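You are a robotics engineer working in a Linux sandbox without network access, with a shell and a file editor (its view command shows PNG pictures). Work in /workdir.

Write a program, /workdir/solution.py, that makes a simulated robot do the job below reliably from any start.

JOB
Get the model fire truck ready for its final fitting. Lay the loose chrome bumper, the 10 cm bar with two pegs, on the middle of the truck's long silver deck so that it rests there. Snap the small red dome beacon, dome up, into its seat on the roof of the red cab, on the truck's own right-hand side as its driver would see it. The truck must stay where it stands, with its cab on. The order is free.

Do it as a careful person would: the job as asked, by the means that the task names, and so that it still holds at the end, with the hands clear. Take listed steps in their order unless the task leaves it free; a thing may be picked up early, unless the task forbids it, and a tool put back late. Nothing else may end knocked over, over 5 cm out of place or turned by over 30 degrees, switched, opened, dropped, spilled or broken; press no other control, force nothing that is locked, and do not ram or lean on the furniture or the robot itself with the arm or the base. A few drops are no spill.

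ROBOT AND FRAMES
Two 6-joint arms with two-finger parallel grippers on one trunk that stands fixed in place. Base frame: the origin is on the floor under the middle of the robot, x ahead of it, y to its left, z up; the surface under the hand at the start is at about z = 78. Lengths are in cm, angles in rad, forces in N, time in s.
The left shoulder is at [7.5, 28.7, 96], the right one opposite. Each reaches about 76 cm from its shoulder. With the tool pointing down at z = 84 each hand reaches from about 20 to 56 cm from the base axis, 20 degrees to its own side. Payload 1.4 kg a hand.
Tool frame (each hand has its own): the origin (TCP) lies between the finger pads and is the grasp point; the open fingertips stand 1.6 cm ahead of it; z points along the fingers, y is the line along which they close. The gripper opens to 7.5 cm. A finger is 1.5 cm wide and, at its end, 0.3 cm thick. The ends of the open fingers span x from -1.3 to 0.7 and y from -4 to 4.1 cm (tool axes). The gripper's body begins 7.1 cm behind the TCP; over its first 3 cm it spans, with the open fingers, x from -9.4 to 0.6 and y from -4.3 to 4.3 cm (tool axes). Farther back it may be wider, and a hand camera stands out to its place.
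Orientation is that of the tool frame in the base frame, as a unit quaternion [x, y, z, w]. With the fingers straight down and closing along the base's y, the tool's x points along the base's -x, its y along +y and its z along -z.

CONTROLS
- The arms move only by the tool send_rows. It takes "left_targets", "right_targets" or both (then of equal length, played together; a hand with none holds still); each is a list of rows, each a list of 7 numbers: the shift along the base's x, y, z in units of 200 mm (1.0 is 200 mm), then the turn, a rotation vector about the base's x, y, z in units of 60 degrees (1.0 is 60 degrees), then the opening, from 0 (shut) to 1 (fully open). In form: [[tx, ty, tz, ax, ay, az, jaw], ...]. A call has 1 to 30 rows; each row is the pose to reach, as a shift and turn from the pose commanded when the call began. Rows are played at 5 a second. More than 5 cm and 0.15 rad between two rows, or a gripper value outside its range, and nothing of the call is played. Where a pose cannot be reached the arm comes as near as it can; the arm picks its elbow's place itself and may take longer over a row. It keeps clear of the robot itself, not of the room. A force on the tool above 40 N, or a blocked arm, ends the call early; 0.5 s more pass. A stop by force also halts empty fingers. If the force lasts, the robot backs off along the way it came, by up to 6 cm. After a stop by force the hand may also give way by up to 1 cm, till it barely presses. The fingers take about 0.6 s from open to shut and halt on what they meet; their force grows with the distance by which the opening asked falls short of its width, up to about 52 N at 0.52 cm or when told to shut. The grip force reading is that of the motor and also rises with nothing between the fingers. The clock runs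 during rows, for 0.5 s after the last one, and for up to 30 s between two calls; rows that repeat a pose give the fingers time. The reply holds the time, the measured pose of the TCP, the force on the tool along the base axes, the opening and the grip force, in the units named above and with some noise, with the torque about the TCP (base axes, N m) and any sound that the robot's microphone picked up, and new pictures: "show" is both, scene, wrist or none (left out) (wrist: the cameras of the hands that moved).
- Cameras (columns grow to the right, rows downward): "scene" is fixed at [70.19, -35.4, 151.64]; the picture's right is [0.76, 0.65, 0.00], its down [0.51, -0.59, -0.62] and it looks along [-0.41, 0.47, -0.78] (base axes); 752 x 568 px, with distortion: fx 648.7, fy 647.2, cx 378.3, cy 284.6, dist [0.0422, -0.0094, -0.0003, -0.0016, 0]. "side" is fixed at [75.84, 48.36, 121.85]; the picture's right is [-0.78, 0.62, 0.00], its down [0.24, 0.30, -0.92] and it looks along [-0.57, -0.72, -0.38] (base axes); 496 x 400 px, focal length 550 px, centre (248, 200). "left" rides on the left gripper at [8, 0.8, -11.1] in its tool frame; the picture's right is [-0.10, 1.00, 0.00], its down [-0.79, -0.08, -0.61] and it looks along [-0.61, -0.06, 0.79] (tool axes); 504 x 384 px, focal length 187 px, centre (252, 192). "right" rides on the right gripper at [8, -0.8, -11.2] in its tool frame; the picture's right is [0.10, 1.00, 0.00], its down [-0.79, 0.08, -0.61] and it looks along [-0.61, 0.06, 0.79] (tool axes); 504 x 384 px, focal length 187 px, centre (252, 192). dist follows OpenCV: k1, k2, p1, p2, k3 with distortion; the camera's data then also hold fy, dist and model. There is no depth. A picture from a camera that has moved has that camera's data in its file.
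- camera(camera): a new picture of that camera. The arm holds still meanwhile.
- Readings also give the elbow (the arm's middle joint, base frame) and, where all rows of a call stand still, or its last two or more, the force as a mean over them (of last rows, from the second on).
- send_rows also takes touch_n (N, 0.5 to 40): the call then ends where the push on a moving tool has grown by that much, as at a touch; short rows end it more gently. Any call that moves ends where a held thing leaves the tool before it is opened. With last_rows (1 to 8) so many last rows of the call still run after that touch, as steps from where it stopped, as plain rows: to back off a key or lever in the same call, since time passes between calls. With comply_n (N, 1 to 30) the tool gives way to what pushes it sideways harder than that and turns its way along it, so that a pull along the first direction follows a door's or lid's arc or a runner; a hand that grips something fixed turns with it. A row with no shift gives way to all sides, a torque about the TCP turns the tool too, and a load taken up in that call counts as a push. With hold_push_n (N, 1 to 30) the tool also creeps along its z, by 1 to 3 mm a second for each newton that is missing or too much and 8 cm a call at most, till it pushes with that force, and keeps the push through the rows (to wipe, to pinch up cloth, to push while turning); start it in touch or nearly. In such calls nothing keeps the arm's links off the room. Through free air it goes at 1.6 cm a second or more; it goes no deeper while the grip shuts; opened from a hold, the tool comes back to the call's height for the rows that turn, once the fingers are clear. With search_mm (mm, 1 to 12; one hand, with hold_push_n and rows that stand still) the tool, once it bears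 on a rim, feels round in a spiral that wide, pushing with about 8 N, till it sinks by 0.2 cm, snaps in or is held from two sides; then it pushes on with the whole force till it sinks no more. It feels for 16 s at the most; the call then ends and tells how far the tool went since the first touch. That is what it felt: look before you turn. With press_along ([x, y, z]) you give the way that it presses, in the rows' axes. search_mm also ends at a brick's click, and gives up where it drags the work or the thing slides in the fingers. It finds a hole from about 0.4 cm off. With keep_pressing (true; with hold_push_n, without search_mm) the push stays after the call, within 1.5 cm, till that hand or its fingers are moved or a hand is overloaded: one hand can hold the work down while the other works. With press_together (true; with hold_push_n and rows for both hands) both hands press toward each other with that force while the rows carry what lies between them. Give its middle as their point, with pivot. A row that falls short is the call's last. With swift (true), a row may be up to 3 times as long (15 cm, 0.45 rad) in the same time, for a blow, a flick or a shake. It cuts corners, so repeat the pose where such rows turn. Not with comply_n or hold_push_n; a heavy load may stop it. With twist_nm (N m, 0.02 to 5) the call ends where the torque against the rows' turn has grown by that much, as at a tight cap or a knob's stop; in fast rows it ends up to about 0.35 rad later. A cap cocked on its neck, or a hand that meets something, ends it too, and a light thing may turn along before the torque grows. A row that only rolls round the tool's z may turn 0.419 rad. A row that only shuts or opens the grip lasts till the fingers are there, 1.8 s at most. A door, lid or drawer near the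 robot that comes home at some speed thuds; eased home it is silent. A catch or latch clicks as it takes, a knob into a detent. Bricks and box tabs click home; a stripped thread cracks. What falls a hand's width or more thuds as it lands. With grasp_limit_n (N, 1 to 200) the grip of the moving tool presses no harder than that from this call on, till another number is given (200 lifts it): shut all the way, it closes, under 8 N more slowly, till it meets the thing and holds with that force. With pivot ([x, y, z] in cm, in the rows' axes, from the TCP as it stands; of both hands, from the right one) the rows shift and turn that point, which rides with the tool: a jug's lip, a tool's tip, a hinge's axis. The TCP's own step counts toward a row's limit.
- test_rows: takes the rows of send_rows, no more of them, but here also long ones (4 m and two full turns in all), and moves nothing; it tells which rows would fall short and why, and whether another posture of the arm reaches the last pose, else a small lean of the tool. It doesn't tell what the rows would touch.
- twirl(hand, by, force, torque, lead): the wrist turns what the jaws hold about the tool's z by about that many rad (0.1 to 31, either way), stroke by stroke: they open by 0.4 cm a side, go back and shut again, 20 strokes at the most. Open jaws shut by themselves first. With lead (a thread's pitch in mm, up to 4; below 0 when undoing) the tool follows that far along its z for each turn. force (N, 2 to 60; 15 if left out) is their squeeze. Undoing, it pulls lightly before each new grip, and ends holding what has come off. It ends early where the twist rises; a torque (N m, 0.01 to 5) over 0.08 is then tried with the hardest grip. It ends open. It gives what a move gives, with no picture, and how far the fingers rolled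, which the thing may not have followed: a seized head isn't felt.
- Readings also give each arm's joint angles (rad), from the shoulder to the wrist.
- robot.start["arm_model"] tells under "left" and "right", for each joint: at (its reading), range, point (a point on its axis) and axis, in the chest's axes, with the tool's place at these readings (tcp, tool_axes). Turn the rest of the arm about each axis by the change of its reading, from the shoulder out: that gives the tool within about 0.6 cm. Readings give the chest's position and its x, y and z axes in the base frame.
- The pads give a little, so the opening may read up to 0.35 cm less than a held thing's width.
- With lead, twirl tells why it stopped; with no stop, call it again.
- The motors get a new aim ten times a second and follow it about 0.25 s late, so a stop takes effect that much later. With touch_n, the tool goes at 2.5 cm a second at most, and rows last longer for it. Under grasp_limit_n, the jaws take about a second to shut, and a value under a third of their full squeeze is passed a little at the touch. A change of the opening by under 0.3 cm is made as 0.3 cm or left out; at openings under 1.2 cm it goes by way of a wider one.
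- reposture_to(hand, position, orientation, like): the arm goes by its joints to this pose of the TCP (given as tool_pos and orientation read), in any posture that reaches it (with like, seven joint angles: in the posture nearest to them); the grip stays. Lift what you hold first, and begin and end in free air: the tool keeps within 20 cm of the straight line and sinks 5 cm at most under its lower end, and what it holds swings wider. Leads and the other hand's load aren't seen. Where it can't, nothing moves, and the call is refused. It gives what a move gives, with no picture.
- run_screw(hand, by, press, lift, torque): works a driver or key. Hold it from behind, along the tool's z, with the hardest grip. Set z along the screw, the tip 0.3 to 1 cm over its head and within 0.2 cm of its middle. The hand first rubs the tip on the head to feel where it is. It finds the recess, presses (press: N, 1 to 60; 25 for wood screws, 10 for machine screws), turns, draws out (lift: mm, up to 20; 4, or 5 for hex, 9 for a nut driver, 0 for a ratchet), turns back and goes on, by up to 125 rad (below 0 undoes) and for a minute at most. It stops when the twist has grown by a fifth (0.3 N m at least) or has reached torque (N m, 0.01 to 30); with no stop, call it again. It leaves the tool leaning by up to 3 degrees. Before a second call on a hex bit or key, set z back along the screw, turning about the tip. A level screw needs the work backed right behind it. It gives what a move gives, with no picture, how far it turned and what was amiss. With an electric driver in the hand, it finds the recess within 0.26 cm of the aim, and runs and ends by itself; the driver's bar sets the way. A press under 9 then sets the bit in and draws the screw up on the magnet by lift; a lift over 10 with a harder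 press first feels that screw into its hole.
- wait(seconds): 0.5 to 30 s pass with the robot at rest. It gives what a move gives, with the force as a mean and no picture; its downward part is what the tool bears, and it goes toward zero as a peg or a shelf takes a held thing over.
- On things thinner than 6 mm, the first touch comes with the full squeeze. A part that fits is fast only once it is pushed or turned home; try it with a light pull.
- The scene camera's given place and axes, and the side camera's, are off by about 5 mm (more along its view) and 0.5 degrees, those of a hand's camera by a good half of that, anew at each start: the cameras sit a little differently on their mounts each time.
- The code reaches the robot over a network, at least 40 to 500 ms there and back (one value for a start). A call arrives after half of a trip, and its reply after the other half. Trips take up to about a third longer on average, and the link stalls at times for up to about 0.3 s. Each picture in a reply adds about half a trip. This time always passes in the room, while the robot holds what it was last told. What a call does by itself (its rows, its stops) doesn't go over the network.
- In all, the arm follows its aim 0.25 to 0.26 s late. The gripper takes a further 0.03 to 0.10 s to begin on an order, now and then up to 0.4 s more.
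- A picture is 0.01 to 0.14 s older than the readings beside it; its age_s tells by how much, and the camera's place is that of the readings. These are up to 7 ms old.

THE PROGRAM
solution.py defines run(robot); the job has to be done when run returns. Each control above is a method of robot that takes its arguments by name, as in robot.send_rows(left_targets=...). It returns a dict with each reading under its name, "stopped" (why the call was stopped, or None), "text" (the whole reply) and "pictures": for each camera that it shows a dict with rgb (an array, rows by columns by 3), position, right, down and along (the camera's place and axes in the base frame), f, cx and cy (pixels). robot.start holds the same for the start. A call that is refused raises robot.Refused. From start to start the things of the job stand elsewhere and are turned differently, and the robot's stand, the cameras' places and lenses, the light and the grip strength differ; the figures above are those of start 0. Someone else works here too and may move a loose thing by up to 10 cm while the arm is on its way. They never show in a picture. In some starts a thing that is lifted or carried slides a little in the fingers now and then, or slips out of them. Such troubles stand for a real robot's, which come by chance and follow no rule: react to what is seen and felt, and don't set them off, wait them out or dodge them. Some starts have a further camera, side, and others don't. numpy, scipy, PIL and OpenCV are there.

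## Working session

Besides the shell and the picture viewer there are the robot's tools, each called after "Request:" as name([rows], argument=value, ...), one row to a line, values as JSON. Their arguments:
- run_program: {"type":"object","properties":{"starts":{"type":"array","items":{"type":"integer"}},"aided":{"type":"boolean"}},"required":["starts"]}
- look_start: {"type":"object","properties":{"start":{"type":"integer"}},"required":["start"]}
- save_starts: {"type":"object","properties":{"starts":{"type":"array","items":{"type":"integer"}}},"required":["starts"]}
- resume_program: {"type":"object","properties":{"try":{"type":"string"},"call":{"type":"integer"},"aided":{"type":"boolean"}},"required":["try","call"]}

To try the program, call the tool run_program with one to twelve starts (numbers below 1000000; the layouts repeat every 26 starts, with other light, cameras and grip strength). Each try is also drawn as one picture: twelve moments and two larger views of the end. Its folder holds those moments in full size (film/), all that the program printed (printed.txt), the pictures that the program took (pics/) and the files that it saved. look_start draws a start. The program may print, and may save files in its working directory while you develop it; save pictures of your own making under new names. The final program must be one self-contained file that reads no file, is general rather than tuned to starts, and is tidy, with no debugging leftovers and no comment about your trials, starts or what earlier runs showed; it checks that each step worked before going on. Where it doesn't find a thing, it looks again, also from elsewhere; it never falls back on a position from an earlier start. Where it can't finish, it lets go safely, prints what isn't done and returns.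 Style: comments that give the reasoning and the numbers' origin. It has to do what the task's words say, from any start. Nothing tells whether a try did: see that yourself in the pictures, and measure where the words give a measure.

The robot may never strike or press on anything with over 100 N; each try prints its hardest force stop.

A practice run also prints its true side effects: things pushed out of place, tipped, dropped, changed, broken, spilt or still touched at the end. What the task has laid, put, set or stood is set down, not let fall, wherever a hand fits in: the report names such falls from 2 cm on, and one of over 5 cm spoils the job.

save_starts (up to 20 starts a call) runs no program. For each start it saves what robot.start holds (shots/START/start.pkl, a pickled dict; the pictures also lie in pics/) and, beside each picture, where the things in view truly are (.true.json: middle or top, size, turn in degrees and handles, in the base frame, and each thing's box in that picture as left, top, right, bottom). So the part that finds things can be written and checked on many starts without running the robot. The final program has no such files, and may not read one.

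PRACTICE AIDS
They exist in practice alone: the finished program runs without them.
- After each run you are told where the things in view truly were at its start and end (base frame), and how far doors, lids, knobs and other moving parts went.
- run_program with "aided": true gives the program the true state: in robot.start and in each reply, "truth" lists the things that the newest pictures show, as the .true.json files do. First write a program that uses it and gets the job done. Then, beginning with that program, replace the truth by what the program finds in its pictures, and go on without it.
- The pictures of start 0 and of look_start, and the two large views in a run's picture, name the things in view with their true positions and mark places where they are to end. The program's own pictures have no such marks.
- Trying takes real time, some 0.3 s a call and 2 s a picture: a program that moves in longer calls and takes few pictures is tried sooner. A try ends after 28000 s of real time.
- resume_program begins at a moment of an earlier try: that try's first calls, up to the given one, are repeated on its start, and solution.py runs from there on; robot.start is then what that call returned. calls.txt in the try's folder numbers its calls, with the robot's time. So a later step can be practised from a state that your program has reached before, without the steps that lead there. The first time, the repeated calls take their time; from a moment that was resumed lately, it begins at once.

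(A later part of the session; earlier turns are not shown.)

```bash
cd /workdir/dev; sed -n 1,300p src/e_job.py
```

```text
# ---------------------------------------------------------------- the job

ROOF_MIDDLE = np.array([0.0, 0.0, 87.0])
TABLE_MIDDLE = np.array([8.0, -15.0, TABLE])  # of the part that the hands can reach
HOLD_DOWN = np.array([0.5, -27.0, DECK_Z])  # just ahead of the rear axle, so that all wheels bear
HOVER = 4.5         # the height from which a hand has its last wide look, 2 cm over the bumper's lamps
BAR_HOVER = 6.5     # from here the fingers hide none of the bumper
TOUCH_GAP = 0.1     # the fingertips' outline stays this far above what they rest on
DOME_GRIP_Z = 0.66  # ... over the peg's end: under 0.6 they clip the rim, over 0.85 they pinch the round top
DOME_STRADDLE = 2.8
TIP_MIDDLE = np.mean(TIP_X)
# The beacon snaps in only within some 3 degrees of upright, and may sit crooked in the fingers: by up
# to 20 degrees about their closing line, less the other way. This honeycomb covers all of that.
TILTS = 5 * np.array([(ahead + aside % 2 / 2, 0.87 * aside) for aside in range(-2, 3) for ahead in range(-4, 5)])

# The ways to take the bumper: the hand's yaw from the pegs' direction (degrees), where in the bumper's
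# frame the fingers go, and their opening as they come down. They go across the bar, between the pegs
# or at the strip's nearer end, or else round both pegs.
Grip = collections.namedtuple("Grip", "yaw at straddle cost")
GRIPS = [Grip(-90, (-0.15, 0, 0), 2.8, 0), Grip(90, (-0.15, 0, 0), 2.8, 0),
         Grip(-90, (-0.1, 2.4, 0), 2.8, 10), Grip(90, (-0.1, -2.4, 0), 2.8, 10),
         Grip(0, (2.0, 0, 0), 3.9, 8), Grip(180, (2.0, 0, 0), 3.9, 8)]
# A part in a hand: its middle and balls round it in the tool's frame, the tool's axes for setting
# it down, and the joints with which it was taken.
Load = collections.namedtuple("Load", "middle balls axes taken")


def note(*words):
    pass


def lowest_tip(R, opening):
    """The height of the fingers' lowest corner over the TCP (below 0)."""
    return min(R[2] @ [x, side * opening / 2, TIP_Z] for x in TIP_X for side in (-1, 1))


def over(place, R, grip_x, height, opening):
    """The TCP's place that puts the point grip_x of the fingers' end edge straight above place,
    with their lowest corner at that height over it."""
    p = place - R @ [grip_x, 0, TIP_Z]
    return np.r_[p[:2], place[2] + height - lowest_tip(R, opening)]


def cheapest(choices, rate):
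    """Of the choices, each a cost followed by the arguments of rate, the one that costs least
    once rate's cost is added; or None."""
    best = np.inf, None
    for cost, *choice in sorted(choices):
        if cost < best[0]:
            best = min(best, (cost + rate(*choice), *choice), key=lambda rated: rated[0])
    return best if best[0] < np.inf else None


def standing_cost(hand, place, R, grip_x, opening, elbow):
    """What it costs to stand at place: coming near the truck, and bending the elbow less than
    the given angle (rad). A stretched arm jumps by millimetres whenever it is told anything."""
    p = over(place, R, grip_x, 0, opening)
    gap = min(hand.clearance(p + z * UP, R, opening, table=False) for z in (0, 2, HOVER))
    q = hand.solve(p, R, 0.06) if gap > 0.3 else None
    return np.inf if q is None else 30 * max(0, 1.6 - gap) + 100 * max(0, elbow - q[2])


def home_in(hand, aim, measure, tolerance, tries, openings=None):
    """Slide in again and again, correcting the aim, till the error that measure() gives (cm, in
    the truck's frame) passes tolerance(error). Gives the aim and whether it passed."""
    for count in range(tries):
        hand.slide_in(aim, openings=openings)
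        error = measure()
        note("  home_in", error)
        if tolerance(error):
            return aim, True
        # Later errors are mostly chance, which should not be followed in full.
        aim = hand.moved(aim, error * (0.85 if count < 1 or length(error) > 0.6 else 0.5 if count < 4 else 0.3))
    return aim, False


def feel(hand, aim, level):
    """From aim, go down till the fingers meet a surface near that level. The camera gives its
    height only to some millimetres, and a grip needs it to one.
    Gives the aim at which they just touch; the hand is left pressing with about 6 N."""
    def height():
        p, R = hand.pose()
        return p[2] + lowest_tip(R, hand.opening) - TOUCH_GAP - level

    start = height()
    for below in (0.9, 1.4, 1.9):
        hand.slide_in(hand.moved(aim, -(start + below) * UP), max(1, start + below))
        found = height()
        note("touch", hand, below, found)
        if found + below > 0.7:  # held up by more than friction could
            hand.offset = hand.offset - found * UP
            return hand.moved(aim, (found - start) * UP)
    raise Trouble("the fingers don't meet the surface")


def let_go(hand):
    """Open slowly and only as far as needed, and draw the fingers up."""
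    width = hand.read("gripper_width")
    hand.send([hand.aim] * 5, np.linspace(width, width + 1.4, 5))
    hand.load = None
    hand.rise(4)


class Search:
    """The odds of where the seat's hole lies, as the camera sees it, and of how crooked the beacon
    sits in the fingers. Places are the dome's, counted from where it should be over the seat."""

    def __init__(self, sight, reachable):
        self.along = sight * [1, 1, 0] / length(sight[:2])
        self.across = np.cross(UP, self.along)
        leans = -np.radians(TILTS) @ [self.across, self.along]  # each sets one tilt upright
        possible = [not lean.any() or reachable(lean) for lean in leans]
        self.tilts, self.leans = TILTS[possible], leans[possible]
        self.grid = level_grid(np.zeros(3), 0.72, 0.03)
        self.untried = np.ones((len(self.leans), *self.grid.shape[:2]))
        self.levels = [0.0]

    def sunk(self, at):
        """Whether a tap ended deeper than the others by about half of the peg's 0.2 cm."""
        return at @ SEAT_SLOPE < np.median(self.levels) - 0.1

    def tilt_odds(self):
        """Fingers that are too low, as the taps' level shows, clip the rim and tilt it backward."""
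        likeliest = np.clip(40 * (np.median(self.levels) - 0.02), -9, 0), 0
        return 1 / (1 + length((self.tilts - likeliest) / (6, 2.5)) ** 2)

    def rockings(self, lean):
        """The peg enters from up to 12 degrees off."""
        off = length(self.leans - lean)
        odds = self.tilt_odds() * np.exp(-0.5 * (off / 0.12) ** 2) * np.where(off == 0, 9, 1)
        return [self.leans[k] - lean for k in np.argsort(-odds) if off[k] < 0.21]

    def after_miss(self, at, lean):
        """Take in a tap that missed, and give the place and the lean for the next."""
        self.levels.append(at @ SEAT_SLOPE)
        tilts = (lean - self.leans)[:, None, None]
        pegs = at - DOME_Z * np.cross(tilts, UP)
        self.untried *= 1 - 0.5 * np.exp(-0.5 * (np.hypot(length(tilts) / 0.07, length((self.grid - pegs)[..., :2]) / 0.045)) ** 2)
        # The camera is least sure along its view, which drops 1 in 1.6; the taps' level shows that error.
        beyond = np.clip(-1.6 * np.median(self.levels), -0.6, 0.6)
        off = self.grid - beyond * self.along
        far = np.hypot(off @ self.along / (0.1 + 0.2 * abs(beyond)), off @ self.across / 0.07)
        odds = self.untried * (np.exp(-0.5 * far ** 2) + 0.03 * np.exp(-0.5 * (far / 2.5) ** 2))
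        odds = np.array([cv2.GaussianBlur(places, (0, 0), 1.7) for places in odds])
        # A new lean spoils the next tap's aim, so it has to be worth that.
        odds *= self.tilt_odds()[:, None, None] * np.where(length(tilts) == 0, 1.5, 1)
        k, *cell = np.unravel_index(odds.argmax(), odds.shape)
        return self.grid[tuple(cell)], self.leans[k]


class Job:
    def __init__(self, robot):
        self.link = Link(robot)
        self.left, self.right = self.hands = [Hand(self.link, side) for side in ("left", "right")]
        self.fixed = [name for name in ("scene", "side") if name in robot.start["pictures"]]
        self.first_views = [View(robot.start["pictures"][side]) for side in ("left", "right")]
        self.tried = []  # each grip on the bumper so far: the hand, its yaw and the bumper's place

    # -------- finding the way about

    def survey(self):
        """Fold both arms back, which frees the view, and find the truck."""
        for hand in self.hands:
            hand.follow(hand.between([hand.joints(), hand.parking()]), FULL_OPEN)
        # The fixed cameras' places are the better known; the hands' first pictures are the reserve.
        for view in itertools.chain((self.link.view(name) for name in self.fixed[::-1] * 2), self.first_views):
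            _, origin, yaw = find_truck(view)
            fitted = self.align_fixed(view.inside(turn(UP * yaw), origin))
            if fitted is not None:
                axes = view.axes @ fitted.axes.T
                frame = turn(UP * np.arctan2(axes[1, 0], axes[0, 0]))
                roof = view.on_level(fitted.project(ROOF_MIDDLE), ROOF_MIDDLE[2])
                for hand in self.hands:
                    hand.frame, hand.origin = frame, roof - ROOF_MIDDLE
                note("truck", hand.origin, np.degrees(np.arctan2(axes[1, 0], axes[0, 0])))
                return
        raise Trouble("the truck is not to be seen")

    @staticmethod
    def align_fixed(view):
        # The truck may be some cm and degrees off, the camera's own tilt only about 0.5 degrees.
        return align_with_truck(view, ROOF_MIDDLE, np.array([1.5, 1.5, 0.4, 0.008, 0.008, 0.06]))

    def views(self):
        """New pictures in the truck's frame, one after the other: first of the fixed cameras, then
        of each hand from above the truck."""
        for name in self.fixed:
            view = self.link.view(name).inside(self.left.frame, self.left.origin)
            yield self.align_fixed(view) or view
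        for hand, place in ((self.left, SEAT), (self.right, DECK_MIDDLE)):
            view = self.lookout(hand, place)
            hand.travel(hand.parking())
            yield view

    @staticmethod
    def lookout(hand, place):
        """Look down on the truck and on place from above, and take the hand's bearings anew."""
        # From over the cab slantwise back, or from over the deck's middle: both ends are in view.
        y, yaw = (0, -40) if place[1] > -8 or hand.side == "left" else (-22, 0)
        for x, z in ((3, 94), (0, 96), (-4, 94)):
            p = np.array([x, y, z])
            choices = (hand.solve(p, attitude(yaw, pitch), 0.12) for pitch in range(5, 41, 5))
            q = next((q for q in choices if q is not None and q[2] > 0.7), None)
            if q is not None:
                hand.travel(q, FULL_OPEN)
                hand.mount = np.eye(3), np.zeros(3)
                hand.look()
                if hand.sight_fingers(afresh=True):
                    view = hand.sight_truck(afresh=True)
                    note("lookout", hand, view is not None)
                    if view is not None:
                        return view
        raise Trouble(f"the {hand.side} hand's camera can't make out the truck")

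    def withdraw(self):
        """Take both hands away from the truck, with what they hold."""
        for hand in self.hands:
            if hand.opening == 0 and (not hand.holds() or hand.load is None):
                let_go(hand)
            if np.abs(hand.joints() - hand.parking()).max() > 0.2:
                hand.rise(3)
                hand.travel(hand.parking())

    def put_back(self):
        """Set what a hand still holds down where it was taken."""
        for hand in self.hands:
            if hand.holds():
                above = hand.moved(hand.load.taken, 1.5 * UP)
                hand.travel(hand.moved(above, 2 * UP))
                hand.slide_in(above)
                hand.slide_in(hand.load.taken)
                let_go(hand)

    def persist(self, step, tries):
        """Try a step till it works; gives whether it did."""
        for _ in range(tries):
            try:
                self.withdraw()
                step()
                return True
            except Trouble as trouble:
                print(f"{step.__name__}: {trouble}")
                note("TROUBLE", step.__name__, str(trouble), self.left, _truth("chrome bumper"))
        return False

    # -------- the bumper

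    @staticmethod
    def sight_bumper(view, near, reach, doubt):
        """The bumper's place and yaw within reach of near, or None. The camera's height over the
        surface may be off by doubt (cm), which at a grazing angle changes the strip's size."""
        score, place, yaw = max((find_bumper(view, near, reach, near[2] + z) for z in {-doubt, 0, doubt, 2 * doubt}),
                                key=lambda found: found[0])
        found = measure_bumper(view, place, yaw, [0.5, 0.5, 0.05 + doubt / 2]) if score > 0.25 else None
        note("sight bumper", score, place, found)
        return found and (view.on_level(view.project(found[0] + BAR_HEIGHT * UP), near[2] + BAR_HEIGHT) - BAR_HEIGHT * UP, found[1])

    def seek_bumper(self):
        for view in self.views():
            found = self.sight_bumper(view, DECK_MIDDLE, 21, 0) or self.sight_bumper(view, TABLE_MIDDLE, 34, 0)
            if found:
                return found
        raise Trouble("the bumper is not to be seen")

    @staticmethod
    def is_laid(place, yaw):
        """Whether the bumper lies in the deck's middle, clear of the step and of the edge."""
        outline = np.array([(-BAR_WIDTH / 2, -BAR_HALF, 0), (-BAR_WIDTH / 2, BAR_HALF, 0), (PEG_END, 0, 0)]) @ turn(UP * yaw).T + place
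        return length(outline.mean(axis=0) - DECK_MIDDLE) < 2.5 and STEP_X - 0.5 < outline[:, 0].min() and outline[:, 0].max() < DECK_HALF

    @staticmethod
    def plan_deck(hand, grip, pitch):
        """The hand's attitude that lays the bumper along the deck, or None."""
        for yaw in sorted((grip.yaw, grip.yaw - 180), key=lambda yaw: -np.cos(np.radians(yaw - hand.bearing(DECK_MIDDLE)))):
            if standing_cost(hand, DECK_MIDDLE + 0.8 * UP, attitude(yaw, pitch), TIP_MIDDLE, 1.5, 0) < np.inf:
                return attitude(yaw, pitch)
        return None

    def plan_bumper(self, hand, place, yaw):
        """The most upright way to take the bumper that also reaches the deck: (cost, grip, skew, pitch,
        roll). Skewed fingers turn it as they close; rolled ones lift a pad off it, which costs most."""
        def rate(grip, skew, pitch, roll):
            R = attitude(np.degrees(yaw) + grip.yaw + skew, pitch, roll)
            at = place + turn(UP * yaw) @ grip.at + 0.8 * UP * over_deck(place)  # touching the deck is allowed
            cost = standing_cost(hand, at, R, TIP_MIDDLE, grip.straddle, 0.8)
            return cost if cost == np.inf or self.plan_deck(hand, grip, pitch) is not None else np.inf

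        # What has failed with the bumper at this place is likely to fail again.
        failed = [grip_yaw for by, grip_yaw, at in self.tried if by is hand and length(at - place) < 1]
        return cheapest([(grip.cost + 20 * failed.count(grip.yaw) + 1.5 * abs(skew) + abs(pitch) + 2.5 * abs(roll), grip, skew, pitch, roll)
                         for grip in GRIPS for skew in (-10, 0, 10) for pitch in range(-20, 41, 4)
                         for roll in (range(-12, 13, 4) if grip.yaw % 180 else [0])], rate)

    def hover_over_bumper(self, hand, goal, opening, place, yaw):
        """Take the hand above the joints of goal, see that the bumper is still at place, and correct
        the hand's pose by it. Gleams or the truck may hide the strip from one point of view."""
        ahead = hand.true(*hand.forward(goal))[1][:, 0] * [-1, -1, 0]
        for shift in (0 * UP, 4 * ahead, 4 * UP):
            hand.travel(hand.moved(goal, BAR_HOVER * UP + shift), opening)
            found = self.sight_bumper(hand.look(), place, 12, 0.5)
```

```bash
cd /workdir/dev; sed -n 301,600p src/e_job.py; cat src/z_dev.py; cat rep2.sh
```

```text
            if found:
                if length(found[0] - place) > 2.5 or np.cos(found[1] - yaw) < np.cos(0.15):
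                    raise Trouble("the bumper has been moved")
                hand.offset = hand.offset + place - found[0]
                hand.twist = turn(UP * (yaw - found[1])) @ hand.twist
                return
        raise Trouble("the bumper is not where it was")

    def take_bumper(self, place, yaw):
        plans = [(plan[0] + 5 * (hand is self.left), hand) for hand in self.hands if (plan := self.plan_bumper(hand, place, yaw))]
        if not plans:
            raise Trouble("the bumper is out of reach")
        hand = min(plans, key=lambda plan: plan[0])[1]
        place, yaw = self.sight_bumper(self.lookout(hand, place), place, 12, 0) or (place, yaw)
        plan = self.plan_bumper(hand, place, yaw)
        note("plan", hand.side, plan)
        if plan is None:
            raise Trouble("the bumper is out of reach")
        _, grip, skew, pitch, roll = plan
        self.tried.append((hand, grip.yaw, place.copy()))

        def goal(R, height):
            return over(place + turn(UP * yaw) @ grip.at, R, TIP_MIDDLE, height, grip.straddle)

        R = attitude(np.degrees(yaw) + grip.yaw + skew, pitch, roll)
        self.hover_over_bumper(hand, hand.reach(goal(R, 0), R), grip.straddle, place, yaw)

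        def error(height):
            # Low down, the camera grazes the strip or the fingers hide it; the last place then holds.
            found = measure_bumper(hand.look(), place, yaw, [0.15, 0.15, 0.15])
            note("  track bumper", found)
            if found:
                place[:2] = found[0][:2]
            p, now = hand.pose()
            return goal(now, height) - p

        aim = hand.leant(hand.joints(), UP * turn_between(hand.pose()[1], R)[2], np.zeros(3))
        aim = hand.moved(aim, goal(R, 1.9) - hand.pose()[0])
        aim, _ = home_in(hand, aim, lambda: error(1.9), lambda e: length(e[:2]) < 0.2 and abs(e[2]) < 0.4, 8)
        # The fingers stay lightly on the table, which keeps them at the low bar's height.
        aim = hand.moved(feel(hand, aim, place[2]), -0.3 * UP)
        aim, _ = home_in(hand, aim, lambda: error(0) * [1, 1, 0], lambda e: length(e) < 0.3, 6)
        p, R = hand.pose()
        # Closing lines it up with the pads and centres it between them.
        axes = attitude(grip.yaw, pitch).T
        bar = R.T @ (place - p) * [1, 0, 1]
        hand.set_opening(0, 3)
        note("closed bumper", hand.read("gripper_width"), bar)
        if hand.holds():
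            # The whole of it, pegs included, is to lie in the deck's middle.
            balls = [(*(bar + axes @ ball), 1) for ball in ((0, -4, 1), (0, 0, 1), (0, 4, 1), (1.8, -1, 1), (1.8, 1, 1))]
            hand.load = Load(bar + axes[:, 0] * (PEG_END - BAR_WIDTH / 2) / 2, balls, self.plan_deck(hand, grip, pitch), aim)
            hand.rise(1)
            hand.draw_out()
            hand.look()
            note("lifted bumper", hand.read("gripper_width"))
        if not hand.holds():
            raise Trouble("the bumper is not in the fingers")
        return hand

    def lay_bumper(self):
        hand = next((hand for hand in self.hands if hand.holds()), None)
        if hand is None:
            found = self.seek_bumper()
            if self.is_laid(*found):
                return
            hand = self.take_bumper(*found)
        R = hand.load.axes
        goal = DECK_MIDDLE + [0.3, 0, 1.2] - R @ hand.load.middle  # a little away from the step
        aim = hand.reach(goal, R)
        hand.travel(hand.moved(aim, 1.5 * UP))
        hand.look()
        note("carried", hand.read("gripper_width"), hand)
        note("over deck", hand.sight_truck(afresh=False) is not None, hand)
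        aim, _ = home_in(hand, aim, lambda: goal - hand.pose()[0], lambda e: length(e) < 0.3, 4)
        # The fingertips stood on the table with it, so they meet the deck together.
        hand.press(feel(hand, aim, DECK_Z), 0)
        note("down bumper", hand.read("gripper_width"))
        let_go(hand)
        self.withdraw()
        found = self.seek_bumper()
        note("final", found)
        if not self.is_laid(*found):
            raise Trouble("the bumper doesn't lie in the deck's middle")

    # -------- the beacon

    def seek_beacon(self):
        for view in self.views():
            found = find_beacons(view, TABLE_MIDDLE, 34)
            note("seek beacon", found[:2])
            if found and found[0][0] > 0.13:
                return found[0][1]
        raise Trouble("the beacon is not to be seen")

    @staticmethod
    def dome_grip_x(pitch):
        """A leaning pad reaches lowest at one corner, so the dome is taken nearer to that."""
        return np.clip(0.15 + pitch / 70, -0.2, 0.45)

    @staticmethod
    def plan_seat(hand, pitch):
        """Best is the view from the front left, with the roof and the deck beside the fingers."""
        for yaw in sorted(range(-120, 121, 10), key=lambda yaw: abs(yaw + 29)):
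            R = attitude(yaw, pitch)
            q = hand.solve(over(SEAT, R, 0.2, 0, 1), R, 0.1)
            if q is not None and q[2] > 0.8:
                return R
        return None

    def plan_beacon(self, hand, dome):
        """The most upright way to take the beacon that also reaches the seat: (cost, yaw, pitch). The
        pads must stand plumb, since the dome lines up with them, and the less the hand turns
        afterwards the better."""
        pitches = [pitch for pitch in range(-15, 46, 3) if self.plan_seat(hand, pitch) is not None]
        return cheapest(
            [(abs(pitch - 6) + abs(yaw + 30) / 8, yaw, pitch) for pitch in pitches for yaw in range(-180, 180, 5)],
            lambda yaw, pitch: standing_cost(hand, dome - DOME_Z * UP, attitude(yaw, pitch), self.dome_grip_x(pitch), DOME_STRADDLE, 0.95))

    def hold_truck(self, hand):
        """The seat lies ahead of the front axle, and the push that snaps the beacon in would about
        tip the truck. A few newtons on the deck prevent that, and keep it from rolling."""
        self.lookout(hand, HOLD_DOWN)
        yaw = hand.bearing(HOLD_DOWN)
        plan = cheapest([(pitch, pitch) for pitch in range(0, 31, 5)], lambda pitch: standing_cost(
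            hand, HOLD_DOWN + 2 * UP, attitude(yaw, pitch), TIP_MIDDLE, 1.5, 1.1))
        if plan is None:
            raise Trouble("the deck is out of reach")
        R = attitude(yaw, plan[1])
        aim = hand.reach(over(HOLD_DOWN, R, TIP_MIDDLE, 1.5, 1.5), R)
        hand.travel(hand.moved(aim, 1.5 * UP), 1.5)
        hand.slide_in(aim)
        feel(hand, aim, DECK_Z)

    def take_beacon(self, hand, dome):
        found = find_beacons(self.lookout(hand, dome), dome, 12)
        if found and found[0][0] > 0.13:
            dome = found[0][1]
        for _ in range(4):  # till it is found where it was expected
            plan = self.plan_beacon(hand, dome)
            note("plan", hand.side, plan, dome)
            if plan is None:
                raise Trouble("the beacon is out of reach")
            R, grip_x = attitude(*plan[1:]), self.dome_grip_x(plan[2])
            hand.travel(hand.moved(hand.reach(over(dome - DOME_Z * UP, R, grip_x, 0, DOME_STRADDLE), R), HOVER * UP), DOME_STRADDLE)
            found = find_beacons(hand.look(), dome, 12)
            note("hover", found[:2], hand)
            if not found or found[0][0] < 0.2:
                raise Trouble("the beacon is not where it was")
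            was, dome = dome, found[0][1]
            if length(dome - was) < 1.5:
                break

        def error(height):
            nonlocal dome
            hand.look()
            hand.sight_fingers(afresh=False)
            view = hand.placed()
            pixel = measure_dome(view, dome, 1.0)
            if pixel is None:
                raise Trouble("the beacon is not where it was")
            dome = view.on_level(pixel, TABLE + DOME_Z)
            p, now = hand.pose()
            return over(dome - DOME_Z * UP, now, grip_x, height, DOME_WIDTH) - p

        aim = hand.moved(hand.joints(), error(2.0))
        aim, _ = home_in(hand, aim, lambda: error(2.0), lambda e: length(e[:2]) < 0.25 and abs(e[2]) < 0.4, 6)
        heights = []
        for _ in range(3):  # a single touch is a millimetre off now and then
            aim = hand.moved(feel(hand, aim, TABLE), (DOME_GRIP_Z - TOUCH_GAP) * UP)
            heights.append(hand.offset[2])
            aim, _ = home_in(hand, aim, lambda: error(DOME_GRIP_Z), lambda e: length(e) < 0.25, 6)
        hand.offset[2] = np.median(heights)
        for _ in range(3):
            aim, there = home_in(hand, aim, lambda: error(DOME_GRIP_Z), lambda e: (
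                abs(e @ R[:, 1]) < 0.04 and abs(e[2]) < 0.06 and length(e[:2]) < 0.1), 60, (2.6, 1.6))
            if not there:
                raise Trouble("the fingers won't centre on the beacon")
            p, now = hand.pose()
            held = now.T @ (dome - p) * [1, 0, 1]
            note("before close", hand, held)
            hand.set_opening(0, 1)
            hand.look()
            note("closed", hand, hand.read("gripper_width"), hand.pose()[0] - p)
            if not hand.holds() or hand.read("gripper_width") > 0.55:
                break
            # Narrower than the dome's 0.6: it is pinched by its round top and would squirt out.
            hand.set_opening(1.6, 1)
            hand.offset[2] += 0.05
        if hand.holds():
            hand.load = Load(held, [], self.plan_seat(hand, plan[2]), aim)
            hand.rise(3)
            self.sight_load(hand)
            note("lifted", hand, hand.read("gripper_width"), hand.load.middle)
        if not hand.holds():
            raise Trouble("the beacon is not in the fingers")

    @staticmethod
    def sight_load(hand):
        """See where the dome sits between the pads, taking its height there as known."""
        hand.look()
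        pixel = measure_dome(hand.own, hand.load.middle, 0.6)
        if pixel is not None:
            up, ray = hand.load.axes[2], hand.own.ray(pixel)
            hand.load = hand.load._replace(middle=hand.own.place + ray * ((hand.load.middle - hand.own.place) @ up) / (ray @ up))

    def find_hole(self, hand, aim, dome_error):
        """Tap round the seat, starting from aim. Whenever the peg sinks in, yield the hand's aim and
        the further leans that may set the beacon upright, the likeliest first.

        The hole leaves about 0.5 mm of play and has no lead-in, and sliding the peg only drags the
        loose cab along. Each tap lands a millimetre off by chance, and the camera tells where."""
        search = Search(SEAT - hand.placed().place, lambda lean: hand.leant(aim, lean, hand.load.middle)[2] > 0.5)
        wanted, lean = np.zeros(3), np.zeros(3)
        for count in range(300):
            leaning = hand.leant(aim, lean, hand.load.middle)
            hand.slide_in(leaning, 1.5)
            hand.press(leaning, 4)
            at = -dome_error()
            note("tap", count, at, at @ SEAT_SLOPE, np.degrees(lean[:2]).round(), hand, hand.read("gripper_width"))
            if self.link.snapped or search.sunk(at):
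                yield leaning, search.rockings(lean)
            # Straight up before anything else: the peg may have caught in the hole's mouth.
            hand.send(hand.between([hand.aim, leaning, hand.moved(leaning, 1.3 * UP)]))
            miss = (wanted - at) * [1, 1, 0]
            likeliest, lean = search.after_miss(at, lean)
            aim = hand.moved(aim, likeliest - wanted + miss * (0.7 if length(miss) > 0.25 else 0.4))
            wanted = likeliest

    def snap_in(self, hand, aim, leans):
        """With the peg in the hole, push, and rock till the beacon is upright enough to take."""
        peg = hand.load.middle - DOME_Z * hand.load.axes[2]
        for lean in leans:
            leaning = hand.leant(aim, lean, peg)
            if not self.link.snapped:
                hand.press(leaning, 9)
                hand.look()
                note("rock", np.degrees(lean[:2]).round(), hand, self.link.snapped)
            if self.link.snapped:
                # A strained grip can lever it out again unless the push lasts till the fingers are off.
                hand.set_opening(2.0)
                hand.look()
                note("opened", hand, self.link.snapped)
                if self.link.snapped:
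                    hand.load = None
                    hand.press(leaning, 0)
                    return True
                hand.set_opening(0)
        return False

    def seat_beacon(self):
        if self.link.snapped:
            return
        hand = self.left
        dome = None if hand.holds() else self.seek_beacon()
        self.hold_truck(self.right)
        if dome is not None:
            self.take_beacon(hand, dome)
        R, target = hand.load.axes, SEAT + DOME_Z * UP
        hand.travel(hand.moved(hand.reach(target - R @ hand.load.middle, R), 2.5 * UP))
        hand.look()
        note("over seat", hand.sight_truck(afresh=False) is not None, hand, hand.read("gripper_width"), measure_dome(hand.own, hand.load.middle, 0.6), hand.own.project(hand.load.middle))

        def error(height=0.0):
            for _ in range(3):
                hand.look()
                if not hand.holds():
                    raise Trouble("the beacon is not in the fingers")
                if hand.sight_truck(afresh=False) is not None:
                    p, now = hand.pose()
                    return target + height * UP - (p + now @ hand.load.middle)
            raise Trouble("the roof can't be made out")

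        aim, _ = home_in(hand, hand.reach(target + 0.6 * UP - R @ hand.load.middle, R), lambda: error(0.6),
                         lambda e: length(e[:2]) < 0.15 and abs(e[2]) < 0.15, 8)
        if not any(self.snap_in(hand, *sunk) for sunk in self.find_hole(hand, hand.moved(aim, -0.85 * UP), error)):
            raise Trouble("the beacon doesn't snap in")
        hand.rise(3)
        hand.look()
        note("released", hand, self.link.snapped)
        if not self.link.snapped:
            raise Trouble("the beacon came out again")


def run(robot):
    job = Job(robot)
    try:
        job.survey()
    except Trouble as trouble:
        print("Not done: the beacon and the bumper, as", trouble)
        return
    for step, what in ((job.seat_beacon, "the beacon is not in its seat"), (job.lay_bumper, "the bumper is not on the deck")):
        if not job.persist(step, 5):
            print("Not done:", what)
            job.persist(job.put_back, 2)
    job.persist(job.withdraw, 2)


# ---- dev wrapper
import sys, pickle, time
sys.path.insert(0,'/workdir/dev')
import geo
np.set_printoptions(precision=2,suppress=True,linewidth=200,legacy='1.25')
_LOG=[]; _S={}
_call=Link.call
def _dev_call(self,control,**kw):
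    r=_call(self,control,**kw); _S['link']=self
    pics={k:dict(v,rgb=cv2.imencode('.png',v['rgb'])[1]) for k,v in r.get('pictures',{}).items()} if SAVE else {}
    _LOG.append((control,dict({k:v for k,v in self.state.items() if k!='arm_model'},pictures=pics)))
    for t in r.get('truth',None) or []: _S[t['name']]=dict(t,n=len(_LOG))
    for l in r['text'].split('\n'):
        if l.startswith('heard') or (l and not l.startswith(('left','right','chest','time_s','picture','stops so')) and control=='send_rows'): print('   #%d'%len(_LOG),l[:150])
    return r
Link.call=_dev_call
SAVE=True
def _truth(name):
    t,c=_S.get(name),_S.get('truck cab')
    if not t or not c: return ''
    return '%s%s t%d y%d%s'%(name.split()[-1][:2],np.array(t['centre'])-[*c['centre'][:2],0],t['tilt'],t['yaw'],'' if t['n']==len(_LOG) else '(old)')
def note(*w):
    def f(x):
        if isinstance(x,Hand): return '<%s dp%s dR%s %s>'%(x.side[0],x.offset,np.degrees(Rotation.from_matrix(x.twist).as_rotvec()).round(1),_truth('roof beacon'))
        if isinstance(x,(float,np.floating)): return '%.2f'%x
        if isinstance(x,(tuple,list)): return '('+' '.join(f(y) for y in x)+')'
        return str(x)
    with open('notes.txt','a') as o: print('#%d'%len(_LOG),*map(f,w),_truth('chrome bumper') if 'bumper' in str(w[0]) or w[0] in('final',) else '',file=o)
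_run=run
def run(robot):
    t=time.process_time()
    pickle.dump(robot.start,open('start.pkl','wb'))
    try: _run(robot)
    finally:
        pickle.dump(_LOG,open('log.pkl','wb')); note('cpu',time.process_time()-t)
RESUME=None
_run2=run
def run(robot):
    if RESUME:
        import replay
        d='/workdir/runs/'+RESUME[0]
        fake=replay.Fake(pickle.load(open(d+'/start.pkl','rb')),pickle.load(open(d+'/log.pkl','rb'))); real=robot
        class Both:
            start=fake.start; Refused=real.Refused
            def __getattr__(s,name): return getattr(fake if fake.n<RESUME[1] else real,name)
        robot=Both()
    _run2(robot)
#!/bin/sh
# one compact line per stage
for d in /workdir/runs/$1_*; do f=$d/notes.txt; echo "== $(basename $d) homing $(grep -c home_in $f) taps $(grep -c ' tap ' $f) rocks $(grep -c ' rock ' $f) | $(grep 'plan left' $f | head -1 | sed 's/.*left//; s/ \[.*//') $(grep 'closed <' $f | sed 's/.*\] t/t/; s/ y.*> / w/; s/ \[.*//' | tr '\n' ' ') | $(grep -E 'plan (right|left) \([0-9.]* \(' $f | tail -1 | sed 's/.*plan//') $(grep 'closed bumper' $f | sed 's/.*closed bumper/w/; s/\[.*\] t/t/' | tr '\n' ' ') | $(grep -E 'final' $f | tail -1| sed 's/.* bu/bu/')"; grep -E "TROUBLE" $f | sed 's/<[lr] dp[^R]*dR\[[^]]*\]//; s/  */ /g' | cut -c1-190; done
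```

Request:
run_program(starts=[130,131,132,133,134,135,136,137], aided=true)

```text
start 130: the program ran to its end; ended at 466 s after 264 calls; force stops 0; side effects: cab was pushed out of place; truck was pushed out of place; beacon is still touched; picture: runs/069_start130/film.png
truly, at the start (base frame, cm): chrome bumper middle [51.4, -10.1, 79.4], turned 105.0 degrees; truck deck top [40.2, -13.8, 83.8], turned -90.0 degrees; truck cab middle [40.0, 4.8, 83.8], turned -90.0 degrees; front left wheel middle [35.8, 2.5, 80.1], turned to -0.0 degrees (shut 0.0, open 360.0); boom rest middle [40.0, -2.7, 85.1], turned -90.0 degrees; rear left wheel middle [36.5, -25.4, 80.1], turned to -0.0 degrees (shut 0.0, open 360.0); model fire truck middle [39.9, -12.9, 82.1], turned -90.0 degrees; front right wheel middle [44.2, 2.5, 80.1], turned to -0.0 degrees (shut 0.0, open 360.0); rear right wheel middle [43.4, -25.4, 80.1], turned to -0.0 degrees (shut 0.0, open 360.0); roof beacon middle [52.0, 2.0, 78.6], turned -90.0 degrees
truly, at the end (base frame, cm): chrome bumper middle [51.4, -10.1, 79.4], turned 105.0 degrees; truck deck top [40.3, -22.8, 83.8], turned -92.0 degrees; truck cab middle [50.4, 3.1, 82.3], turned -110.0 degrees; roof beacon middle [53.4, 2.4, 85.8], turned -95.0 degrees; front right wheel middle [44.8, -6.7, 80.1], turned to 232.7 degrees (shut 0.0, open 360.0); boom rest middle [40.4, -11.7, 85.1], turned -92.0 degrees; front left wheel middle [36.4, -6.4, 80.1], turned to 232.8 degrees (shut 0.0, open 360.0); rear left wheel middle [36.3, -34.3, 80.1], turned to 182.5 degrees (shut 0.0, open 360.0); model fire truck middle [40.1, -21.9, 82.1], turned -92.0 degrees; rear right wheel middle [43.1, -34.5, 80.1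], turned to 216.0 degrees (shut 0.0, open 360.0); paper towel middle [88.3, -0.4, 78.3], its own corners [[77.6, 12.6, 78.3], [78.6, -14.1, 78.7], [99.0, -14.0, 78.3], [98.1, 13.5, 78.3]], 100% lying open; tub lid middle [84.8, 20.5, 78.6], turned -90.0 degrees; paper towel middle [90.3, 0.6, 78.4], its own corners [[80.8, 14.3, 78.4], [79.3, -12.7, 78.4], [99.7, -13.6, 78.4], [101.0, 14.7, 78.3]], 100% lying open
truly, parts that move: front left wheel turns from 0 (shut) to 360 (open) degrees: -0 at the start, -0 to 232.8 on the way, 232.8 at the end; rear left wheel turns from 0 (shut) to 360 (open) degrees: -0 at the start, -0 to 182.5 on the way, 182.5 at the end; front right wheel turns from 0 (shut) to 360 (open) degrees: -0 at the start, -0 to 232.7 on the way, 232.7 at the end; rear right wheel turns from 0 (shut) to 360 (open) degrees: -0 at the start, -0 to 216 on the way, 216 at the end; clothes peg leg turns from 0 (shut) to 14 (open) degrees: -0 at the start, -0 to -0 on the way, -0 at the end
seat_beacon: the roof can't be made out
seat_beacon: the right hand's camera can't make out the truck
seat_beacon: the right hand's camera can't make out the truck
seat_beacon: the right hand's camera can't make out the truck
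seat_beacon: the right hand's camera can't make out the truck
Not done: the beacon is not in its seat
put_back: the left arm doesn't get to where it was sent
put_back: the robot refused a move: row 1 steps farther than a row can; nothing moved
lay_bumper: the robot refused a move: row 1 steps farther than a row can; nothing moved
lay_bumper: the robot refused a move: row 1 steps farther than a row can; nothing moved
lay_bumper: the robot refused a move: row 1 steps farther than a row can; nothing moved
lay_bumper: the robot refused a move: row 1 steps farther than a row can; nothing moved
lay_bumper: the robot refused a move: row 1 steps farther than a row can; nothing moved
Not done: the bumper is not on the deck
put_back: the robot refused a move: row 1 steps farther than a row can; nothing moved
put_back: the robot refused a move: row 1 steps farther than a row can; nothing moved
withdraw: the robot refused a move: row 1 steps farther than a row can; nothing moved
withdraw: the robot refused a move: row 1 steps farther than a row can; nothing moved

start 131: the program ran to its end; ended at 603 s after 434 calls; force stops 0; side effects: none; picture: runs/069_start131/film.png
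truly, at the start (base frame, cm): chrome bumper middle [56.3, -9.4, 79.2], turned 9.0 degrees; truck deck top [45.2, -8.8, 83.8], turned -90.0 degrees; truck cab middle [45.0, 9.8, 83.8], turned -90.0 degrees; front left wheel middle [40.8, 7.5, 80.1], turned to -0.0 degrees (shut 0.0, open 360.0); boom rest middle [45.0, 2.3, 85.1], turned -90.0 degrees; model fire truck middle [44.9, -7.9, 82.1], turned -90.0 degrees; rear left wheel middle [41.5, -20.4, 80.1], turned to -0.0 degrees (shut 0.0, open 360.0); front right wheel middle [49.2, 7.5, 80.1], turned to -0.0 degrees (shut 0.0, open 360.0); roof beacon middle [57.0, 7.0, 78.6], turned -90.0 degrees
truly, at the end (base frame, cm): chrome bumper middle [53.1, -5.4, 79.2], turned 0.0 degrees; truck deck top [45.2, -9.0, 83.8], turned -90.0 degrees; truck cab middle [44.9, 9.7, 83.8], turned -89.0 degrees; rear left wheel middle [41.6, -20.6, 80.1], turned to 5.6 degrees (shut 0.0, open 360.0); roof beacon middle [47.5, 10.1, 87.7], turned -74.0 degrees; front left wheel middle [40.8, 7.3, 80.1], turned to 5.6 degrees (shut 0.0, open 360.0)
truly, parts that move: front left wheel turns from 0 (shut) to 360 (open) degrees: -0 at the start, -0 to 6.1 on the way, 5.6 at the end; rear left wheel turns from 0 (shut) to 360 (open) degrees: -0 at the start, -0 to 5.6 on the way, 5.6 at the end; front right wheel turns from 0 (shut) to 360 (open) degrees: -0 at the start, -0 to 6 on the way, 5.6 at the end; boom extension slides from 0 (shut) to 150 (open) mm: 0 at the start, 0 to 0 on the way, 0 at the end
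   #362 heard: snap
lay_bumper: the bumper is not in the fingers
lay_bumper: the bumper is not where it was
lay_bumper: the bumper is not where it was
lay_bumper: the bumper is not where it was
lay_bumper: the bumper is not where it was
Not done: the bumper is not on the deck

start 132: the program ran to its end; ended at 312 s after 151 calls; force stops 0; side effects: none; picture: runs/069_start132/film.png
truly, at the start (base frame, cm): chrome bumper middle [52.1, -7.6, 79.4], turned 147.0 degrees; truck deck top [40.2, -8.8, 83.8], turned -90.0 degrees; truck cab middle [40.0, 9.8, 83.8], turned -90.0 degrees; boom rest middle [40.0, 2.3, 85.1], turned -90.0 degrees; front left wheel middle [35.8, 7.5, 80.1], turned to -0.0 degrees (shut 0.0, open 360.0); front right wheel middle [44.2, 7.5, 80.1], turned to -0.0 degrees (shut 0.0, open 360.0); model fire truck middle [39.9, -7.9, 82.1], turned -90.0 degrees; roof beacon middle [52.0, 7.0, 78.6], turned -90.0 degrees; rear left wheel middle [36.5, -20.4, 80.1], turned to -0.0 degrees (shut 0.0, open 360.0); rear right wheel middle [43.4, -20.4, 80.1], turned to -0.0 degrees (shut 0.0, open 360.0); wax tin middle [60.5, -48.0, 78.7], turned -90.0 degrees
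truly, at the end (base frame, cm): chrome bumper middle [40.3, -9.2, 85.0], turned -179.0 degrees; truck deck top [40.2, -9.0, 83.8], turned -90.0 degrees; truck cab middle [40.0, 9.6, 83.8], turned -90.0 degrees; rear left wheel middle [36.6, -20.6, 80.1], turned to 5.6 degrees (shut 0.0, open 360.0); rear right wheel middle [43.5, -20.6, 80.1], turned to 5.6 degrees (shut 0.0, open 360.0); front right wheel middle [44.2, 7.3, 80.1], turned to 5.6 degrees (shut 0.0, open 360.0); boom rest middle [40.0, 2.1, 85.1], turned -90.0 degrees; model fire truck middle [39.9, -8.1, 82.1], turned -90.0 degrees; wax tin middle [60.5, -48.0, 78.7], turned -90.0 degrees
truly, parts that move: front left wheel turns from 0 (shut) to 360 (open) degrees: -0 at the start, -0 to 5.6 on the way, 5.6 at the end; front right wheel turns from 0 (shut) to 360 (open) degrees: -0 at the start, -0 to 5.7 on the way, 5.6 at the end; rear left wheel turns from 0 (shut) to 360 (open) degrees: -0 at the start, -0 to 5.6 on the way, 5.6 at the end; rear right wheel turns from 0 (shut) to 360 (open) degrees: -0 at the start, -0 to 5.7 on the way, 5.6 at the end; clothes peg leg turns from 0 (shut) to 14 (open) degrees: -0 at the start, -0 to -0 on the way, -0 at the end; magnifier head turns from -15 (shut) to 60 (open) degrees: -0 at the start, -0 to -0 on the way, -0 at the end
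seat_beacon: the beacon is not where it was
seat_beacon: the beacon is not where it was
seat_beacon: the beacon is not where it was
seat_beacon: the beacon is not where it was
seat_beacon: the beacon is not where it was
Not done: the beacon is not in its seat

start 133: the program ran to its end; ended at 152 s after 79 calls; force stops 0; side effects: none; picture: runs/069_start133/film.png
truly, at the start (base frame, cm): chrome bumper middle [51.8, -5.8, 79.4], turned -123.0 degrees; truck deck top [40.2, -8.8, 83.8], turned -90.0 degrees; truck cab middle [40.0, 9.8, 83.8], turned -90.0 degrees; model fire truck middle [39.9, -7.9, 82.1], turned -90.0 degrees; boom rest middle [40.0, 2.3, 85.1], turned -90.0 degrees; rear left wheel middle [36.5, -20.4, 80.1], turned to -0.0 degrees (shut 0.0, open 360.0); front left wheel middle [35.8, 7.5, 80.1], turned to -0.0 degrees (shut 0.0, open 360.0); rear right wheel middle [43.4, -20.4, 80.1], turned to -0.0 degrees (shut 0.0, open 360.0); front right wheel middle [44.2, 7.5, 80.1], turned to -0.0 degrees (shut 0.0, open 360.0); roof beacon middle [52.0, 7.0, 78.6], turned -90.0 degrees
truly, at the end (base frame, cm): chrome bumper middle [40.3, -8.7, 85.0], turned 179.0 degrees; truck deck top [40.2, -9.0, 83.8], turned -90.0 degrees; truck cab middle [39.9, 9.6, 83.8], turned -89.0 degrees; rear left wheel middle [36.5, -20.6, 80.1], turned to 5.7 degrees (shut 0.0, open 360.0); rear right wheel middle [43.4, -20.6, 80.1], turned to 5.7 degrees (shut 0.0, open 360.0); roof beacon middle [42.5, 10.0, 87.7], turned -67.0 degrees; front left wheel middle [35.8, 7.3, 80.1], turned to 5.6 degrees (shut 0.0, open 360.0); model fire truck middle [39.9, -8.1, 82.1], turned -90.0 degrees; front right wheel middle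 [44.2, 7.3, 80.1], turned to 5.6 degrees (shut 0.0, open 360.0); boom rest middle [40.0, 2.1, 85.1], turned -90.0 degrees; wax tin middle [60.5, -48.0, 78.7], turned -90.0 degrees; clothes peg leg middle [57.1, 59.0, 79.0], turned to -0.0 degrees (shut 0.0, open 14.0)
truly, parts that move: rear left wheel turns from 0 (shut) to 360 (open) degrees: -0 at the start, -0 to 5.7 on the way, 5.7 at the end; front left wheel turns from 0 (shut) to 360 (open) degrees: -0 at the start, -0 to 5.6 on the way, 5.6 at the end; rear right wheel turns from 0 (shut) to 360 (open) degrees: -0 at the start, -0 to 5.7 on the way, 5.7 at the end; front right wheel turns from 0 (shut) to 360 (open) degrees: -0 at the start, -0 to 5.6 on the way, 5.6 at the end; clothes peg leg turns from 0 (shut) to 14 (open) degrees: -0 at the start, -0 to -0 on the way, -0 at the end; magnifier head turns from -15 (shut) to 60 (open) degrees: -0 at the start, -0 to -0 on the way, -0 at the end
   #42 heard: snap

start 134: the program ran to its end; ended at 150 s after 87 calls; force stops 0; side effects: none; picture: runs/069_start134/film.png
truly, at the start (base frame, cm): chrome bumper middle [55.8, -24.8, 79.2], turned 24.0 degrees; truck deck top [45.2, -8.8, 83.8], turned -90.0 degrees; truck cab middle [45.0, 9.8, 83.8], turned -90.0 degrees; front left wheel middle [40.8, 7.5, 80.1], turned to -0.0 degrees (shut 0.0, open 360.0); boom rest middle [45.0, 2.3, 85.1], turned -90.0 degrees; front right wheel middle [49.2, 7.5, 80.1], turned to -0.0 degrees (shut 0.0, open 360.0); model fire truck middle [44.9, -7.9, 82.1], turned -90.0 degrees; roof beacon middle [57.0, 7.0, 78.6], turned -90.0 degrees; rear left wheel middle [41.5, -20.4, 80.1], turned to -0.0 degrees (shut 0.0, open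 360.0); wax tin middle [65.5, -48.0, 78.7], turned -90.0 degrees
truly, at the end (base frame, cm): chrome bumper middle [45.2, -8.8, 85.0], turned 0.0 degrees; truck deck top [45.2, -9.0, 83.8], turned -90.0 degrees; truck cab middle [44.9, 9.7, 83.8], turned -89.0 degrees; rear left wheel middle [41.6, -20.6, 80.1], turned to 5.6 degrees (shut 0.0, open 360.0); roof beacon middle [47.5, 10.1, 87.7], turned -70.0 degrees; front left wheel middle [40.8, 7.3, 80.1], turned to 5.6 degrees (shut 0.0, open 360.0)
truly, parts that move: front left wheel turns from 0 (shut) to 360 (open) degrees: -0 at the start, -1.7 to 5.6 on the way, 5.6 at the end; front right wheel turns from 0 (shut) to 360 (open) degrees: -0 at the start, -1.8 to 0.3 on the way, -1.1 at the end; rear left wheel turns from 0 (shut) to 360 (open) degrees: -0 at the start, -1.8 to 5.6 on the way, 5.6 at the end; magnifier head turns from -15 (shut) to 60 (open) degrees: -0 at the start, -0 to -0 on the way, -0 at the end; boom turns from 0 (shut) to 45 (open) degrees: 0 at the start, 0 to 0 on the way, 0 at the end
   #48 heard: snap

start 135: the program ran to its end; ended at 335 s after 230 calls; force stops 0; side effects: none; picture: runs/069_start135/film.png
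truly, at the start (base frame, cm): chrome bumper middle [51.8, -8.2, 79.4], turned 76.0 degrees; truck deck top [40.2, -3.8, 83.8], turned -90.0 degrees; truck cab middle [40.0, 14.8, 83.8], turned -90.0 degrees; front left wheel middle [35.8, 12.5, 80.1], turned to -0.0 degrees (shut 0.0, open 360.0); boom rest middle [40.0, 7.3, 85.1], turned -90.0 degrees; front right wheel middle [44.2, 12.5, 80.1], turned to -0.0 degrees (shut 0.0, open 360.0); model fire truck middle [39.9, -2.9, 82.1], turned -90.0 degrees; roof beacon middle [52.0, 12.0, 78.6], turned -90.0 degrees; rear left wheel middle [36.5, -15.4, 80.1], turned to -0.0 degrees (shut 0.0, open 360.0); rear right wheel middle [43.4, -15.4, 80.1], turned to -0.0 degrees (shut 0.0, open 360.0); wax tin middle [60.5, -43.0, 78.7], turned -90.0 degrees; dusting brush middle [55.7, -63.4, 78.5], turned -89.0 degrees; cement brush middle [59.5, -61.1, 78.3], turned -92.0 degrees
truly, at the end (base frame, cm): chrome bumper middle [41.3, -4.5, 85.0], turned -180.0 degrees; truck deck top [40.2, -4.4, 83.8], turned -90.0 degrees; truck cab middle [39.8, 14.2, 83.8], turned -89.0 degrees; rear left wheel middle [36.5, -16.0, 80.1], turned to 16.9 degrees (shut 0.0, open 360.0); roof beacon middle [42.4, 14.7, 87.7], turned -72.0 degrees; rear right wheel middle [43.4, -16.0, 80.1], turned to 17.0 degrees (shut 0.0, open 360.0); boom rest middle [40.0, 6.7, 85.1], turned -90.0 degrees; front right wheel middle [44.2, 11.9, 80.1], turned to 17.0 degrees (shut 0.0, open 360.0); wax tin middle [60.5, -43.0, 78.7], turned -90.0 degrees
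truly, parts that move: front left wheel turns from 0 (shut) to 360 (open) degrees: -0 at the start, -0 to 5.8 on the way, 5.6 at the end; front right wheel turns from 0 (shut) to 360 (open) degrees: -0 at the start, -0 to 17 on the way, 17 at the end; rear left wheel turns from 0 (shut) to 360 (open) degrees: -0 at the start, -0 to 16.9 on the way, 16.9 at the end; rear right wheel turns from 0 (shut) to 360 (open) degrees: -0 at the start, -0 to 17 on the way, 17 at the end; magnifier head turns from -15 (shut) to 60 (open) degrees: -0 at the start, -0 to -0 on the way, -0 at the end
   #189 heard: snap

start 136: the program ran to its end; ended at 173 s after 97 calls; force stops 0; side effects: none; picture: runs/069_start136/film.png
truly, at the start (base frame, cm): chrome bumper middle [58.6, -26.6, 79.3], turned -3.0 degrees; truck deck top [45.2, -8.8, 83.8], turned -90.0 degrees; truck cab middle [45.0, 9.8, 83.8], turned -90.0 degrees; front left wheel middle [40.8, 7.5, 80.1], turned to -0.0 degrees (shut 0.0, open 360.0); boom rest middle [45.0, 2.3, 85.1], turned -90.0 degrees; front right wheel middle [49.2, 7.5, 80.1], turned to -0.0 degrees (shut 0.0, open 360.0); model fire truck middle [44.9, -7.9, 82.1], turned -90.0 degrees; roof beacon middle [57.0, 7.0, 78.6], turned -90.0 degrees; rear left wheel middle [41.5, -20.4, 80.1], turned to -0.0 degrees (shut 0.0, open 360.0); rear right wheel middle [48.4, -20.4, 80.1], turned to -0.0 degrees (shut 0.0, open 360.0); wax tin middle [65.5, -48.0, 78.7], turned -90.0 degrees
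truly, at the end (base frame, cm): chrome bumper middle [45.2, -8.8, 85.0], turned 179.0 degrees; truck deck top [45.2, -9.0, 83.8], turned -90.0 degrees; truck cab middle [44.9, 9.7, 83.8], turned -89.0 degrees; rear left wheel middle [41.5, -20.6, 80.1], turned to 5.6 degrees (shut 0.0, open 360.0); rear right wheel middle [48.4, -20.6, 80.1], turned to 5.7 degrees (shut 0.0, open 360.0); roof beacon middle [47.4, 10.1, 87.7], turned -71.0 degrees; front left wheel middle [40.8, 7.3, 80.1], turned to 5.6 degrees (shut 0.0, open 360.0); model fire truck middle [44.9, -8.1, 82.1], turned -90.0 degrees
truly, parts that move: front left wheel turns from 0 (shut) to 360 (open) degrees: -0 at the start, -0 to 5.7 on the way, 5.6 at the end; front right wheel turns from 0 (shut) to 360 (open) degrees: -0 at the start, -0 to 5.7 on the way, 5.6 at the end; rear left wheel turns from 0 (shut) to 360 (open) degrees: -0 at the start, -0 to 5.6 on the way, 5.6 at the end; rear right wheel turns from 0 (shut) to 360 (open) degrees: -0 at the start, -0 to 5.7 on the way, 5.7 at the end; boom turns from 0 (shut) to 45 (open) degrees: 0 at the start, 0 to 0 on the way, 0 at the end
   #58 heard: snap

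start 137: the program ran to its end; ended at 162 s after 95 calls; force stops 0; side effects: none; picture: runs/069_start137/film.png
truly, at the start (base frame, cm): chrome bumper middle [56.9, 0.3, 79.4], turned -93.0 degrees; truck deck top [45.2, -3.8, 83.8], turned -90.0 degrees; truck cab middle [45.0, 14.8, 83.8], turned -90.0 degrees; front left wheel middle [40.8, 12.5, 80.1], turned to -0.0 degrees (shut 0.0, open 360.0); boom rest middle [45.0, 7.4, 85.1], turned -90.0 degrees; front right wheel middle [49.2, 12.5, 80.1], turned to -0.0 degrees (shut 0.0, open 360.0); model fire truck middle [44.9, -2.9, 82.1], turned -90.0 degrees; roof beacon middle [57.0, 12.0, 78.6], turned -90.0 degrees; rear left wheel middle [41.5, -15.4, 80.1], turned to -0.0 degrees (shut 0.0, open 360.0); rear right wheel middle [48.4, -15.4, 80.1], turned to -0.0 degrees (shut 0.0, open 360.0); wax tin middle [65.5, -43.0, 78.7], turned -90.0 degrees; dusting brush middle [60.7, -63.4, 78.5], turned -89.0 degrees
truly, at the end (base frame, cm): chrome bumper middle [46.3, -4.6, 85.0], turned 174.0 degrees; truck deck top [45.2, -5.4, 83.8], turned -90.0 degrees; truck cab middle [44.9, 13.2, 83.8], turned -90.0 degrees; rear left wheel middle [41.6, -17.0, 80.1], turned to 42.7 degrees (shut 0.0, open 360.0); roof beacon middle [47.5, 13.6, 87.7], turned -67.0 degrees; front left wheel middle [40.8, 10.9, 80.1], turned to 42.7 degrees (shut 0.0, open 360.0); rear right wheel middle [48.5, -17.0, 80.1], turned to 42.7 degrees (shut 0.0, open 360.0); boom rest middle [45.0, 5.8, 85.1], turned -90.0 degrees; front right wheel middle [49.2, 10.9, 80.1], turned to 42.7 degrees (shut 0.0, open 360.0)
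truly, parts that move: front left wheel turns from 0 (shut) to 360 (open) degrees: -0 at the start, -0 to 42.7 on the way, 42.7 at the end; front right wheel turns from 0 (shut) to 360 (open) degrees: -0 at the start, -0 to 42.7 on the way, 42.7 at the end; rear left wheel turns from 0 (shut) to 360 (open) degrees: -0 at the start, -0 to 42.7 on the way, 42.7 at the end; rear right wheel turns from 0 (shut) to 360 (open) degrees: -0 at the start, -0 to 42.7 on the way, 42.7 at the end
   #59 heard: snap
```

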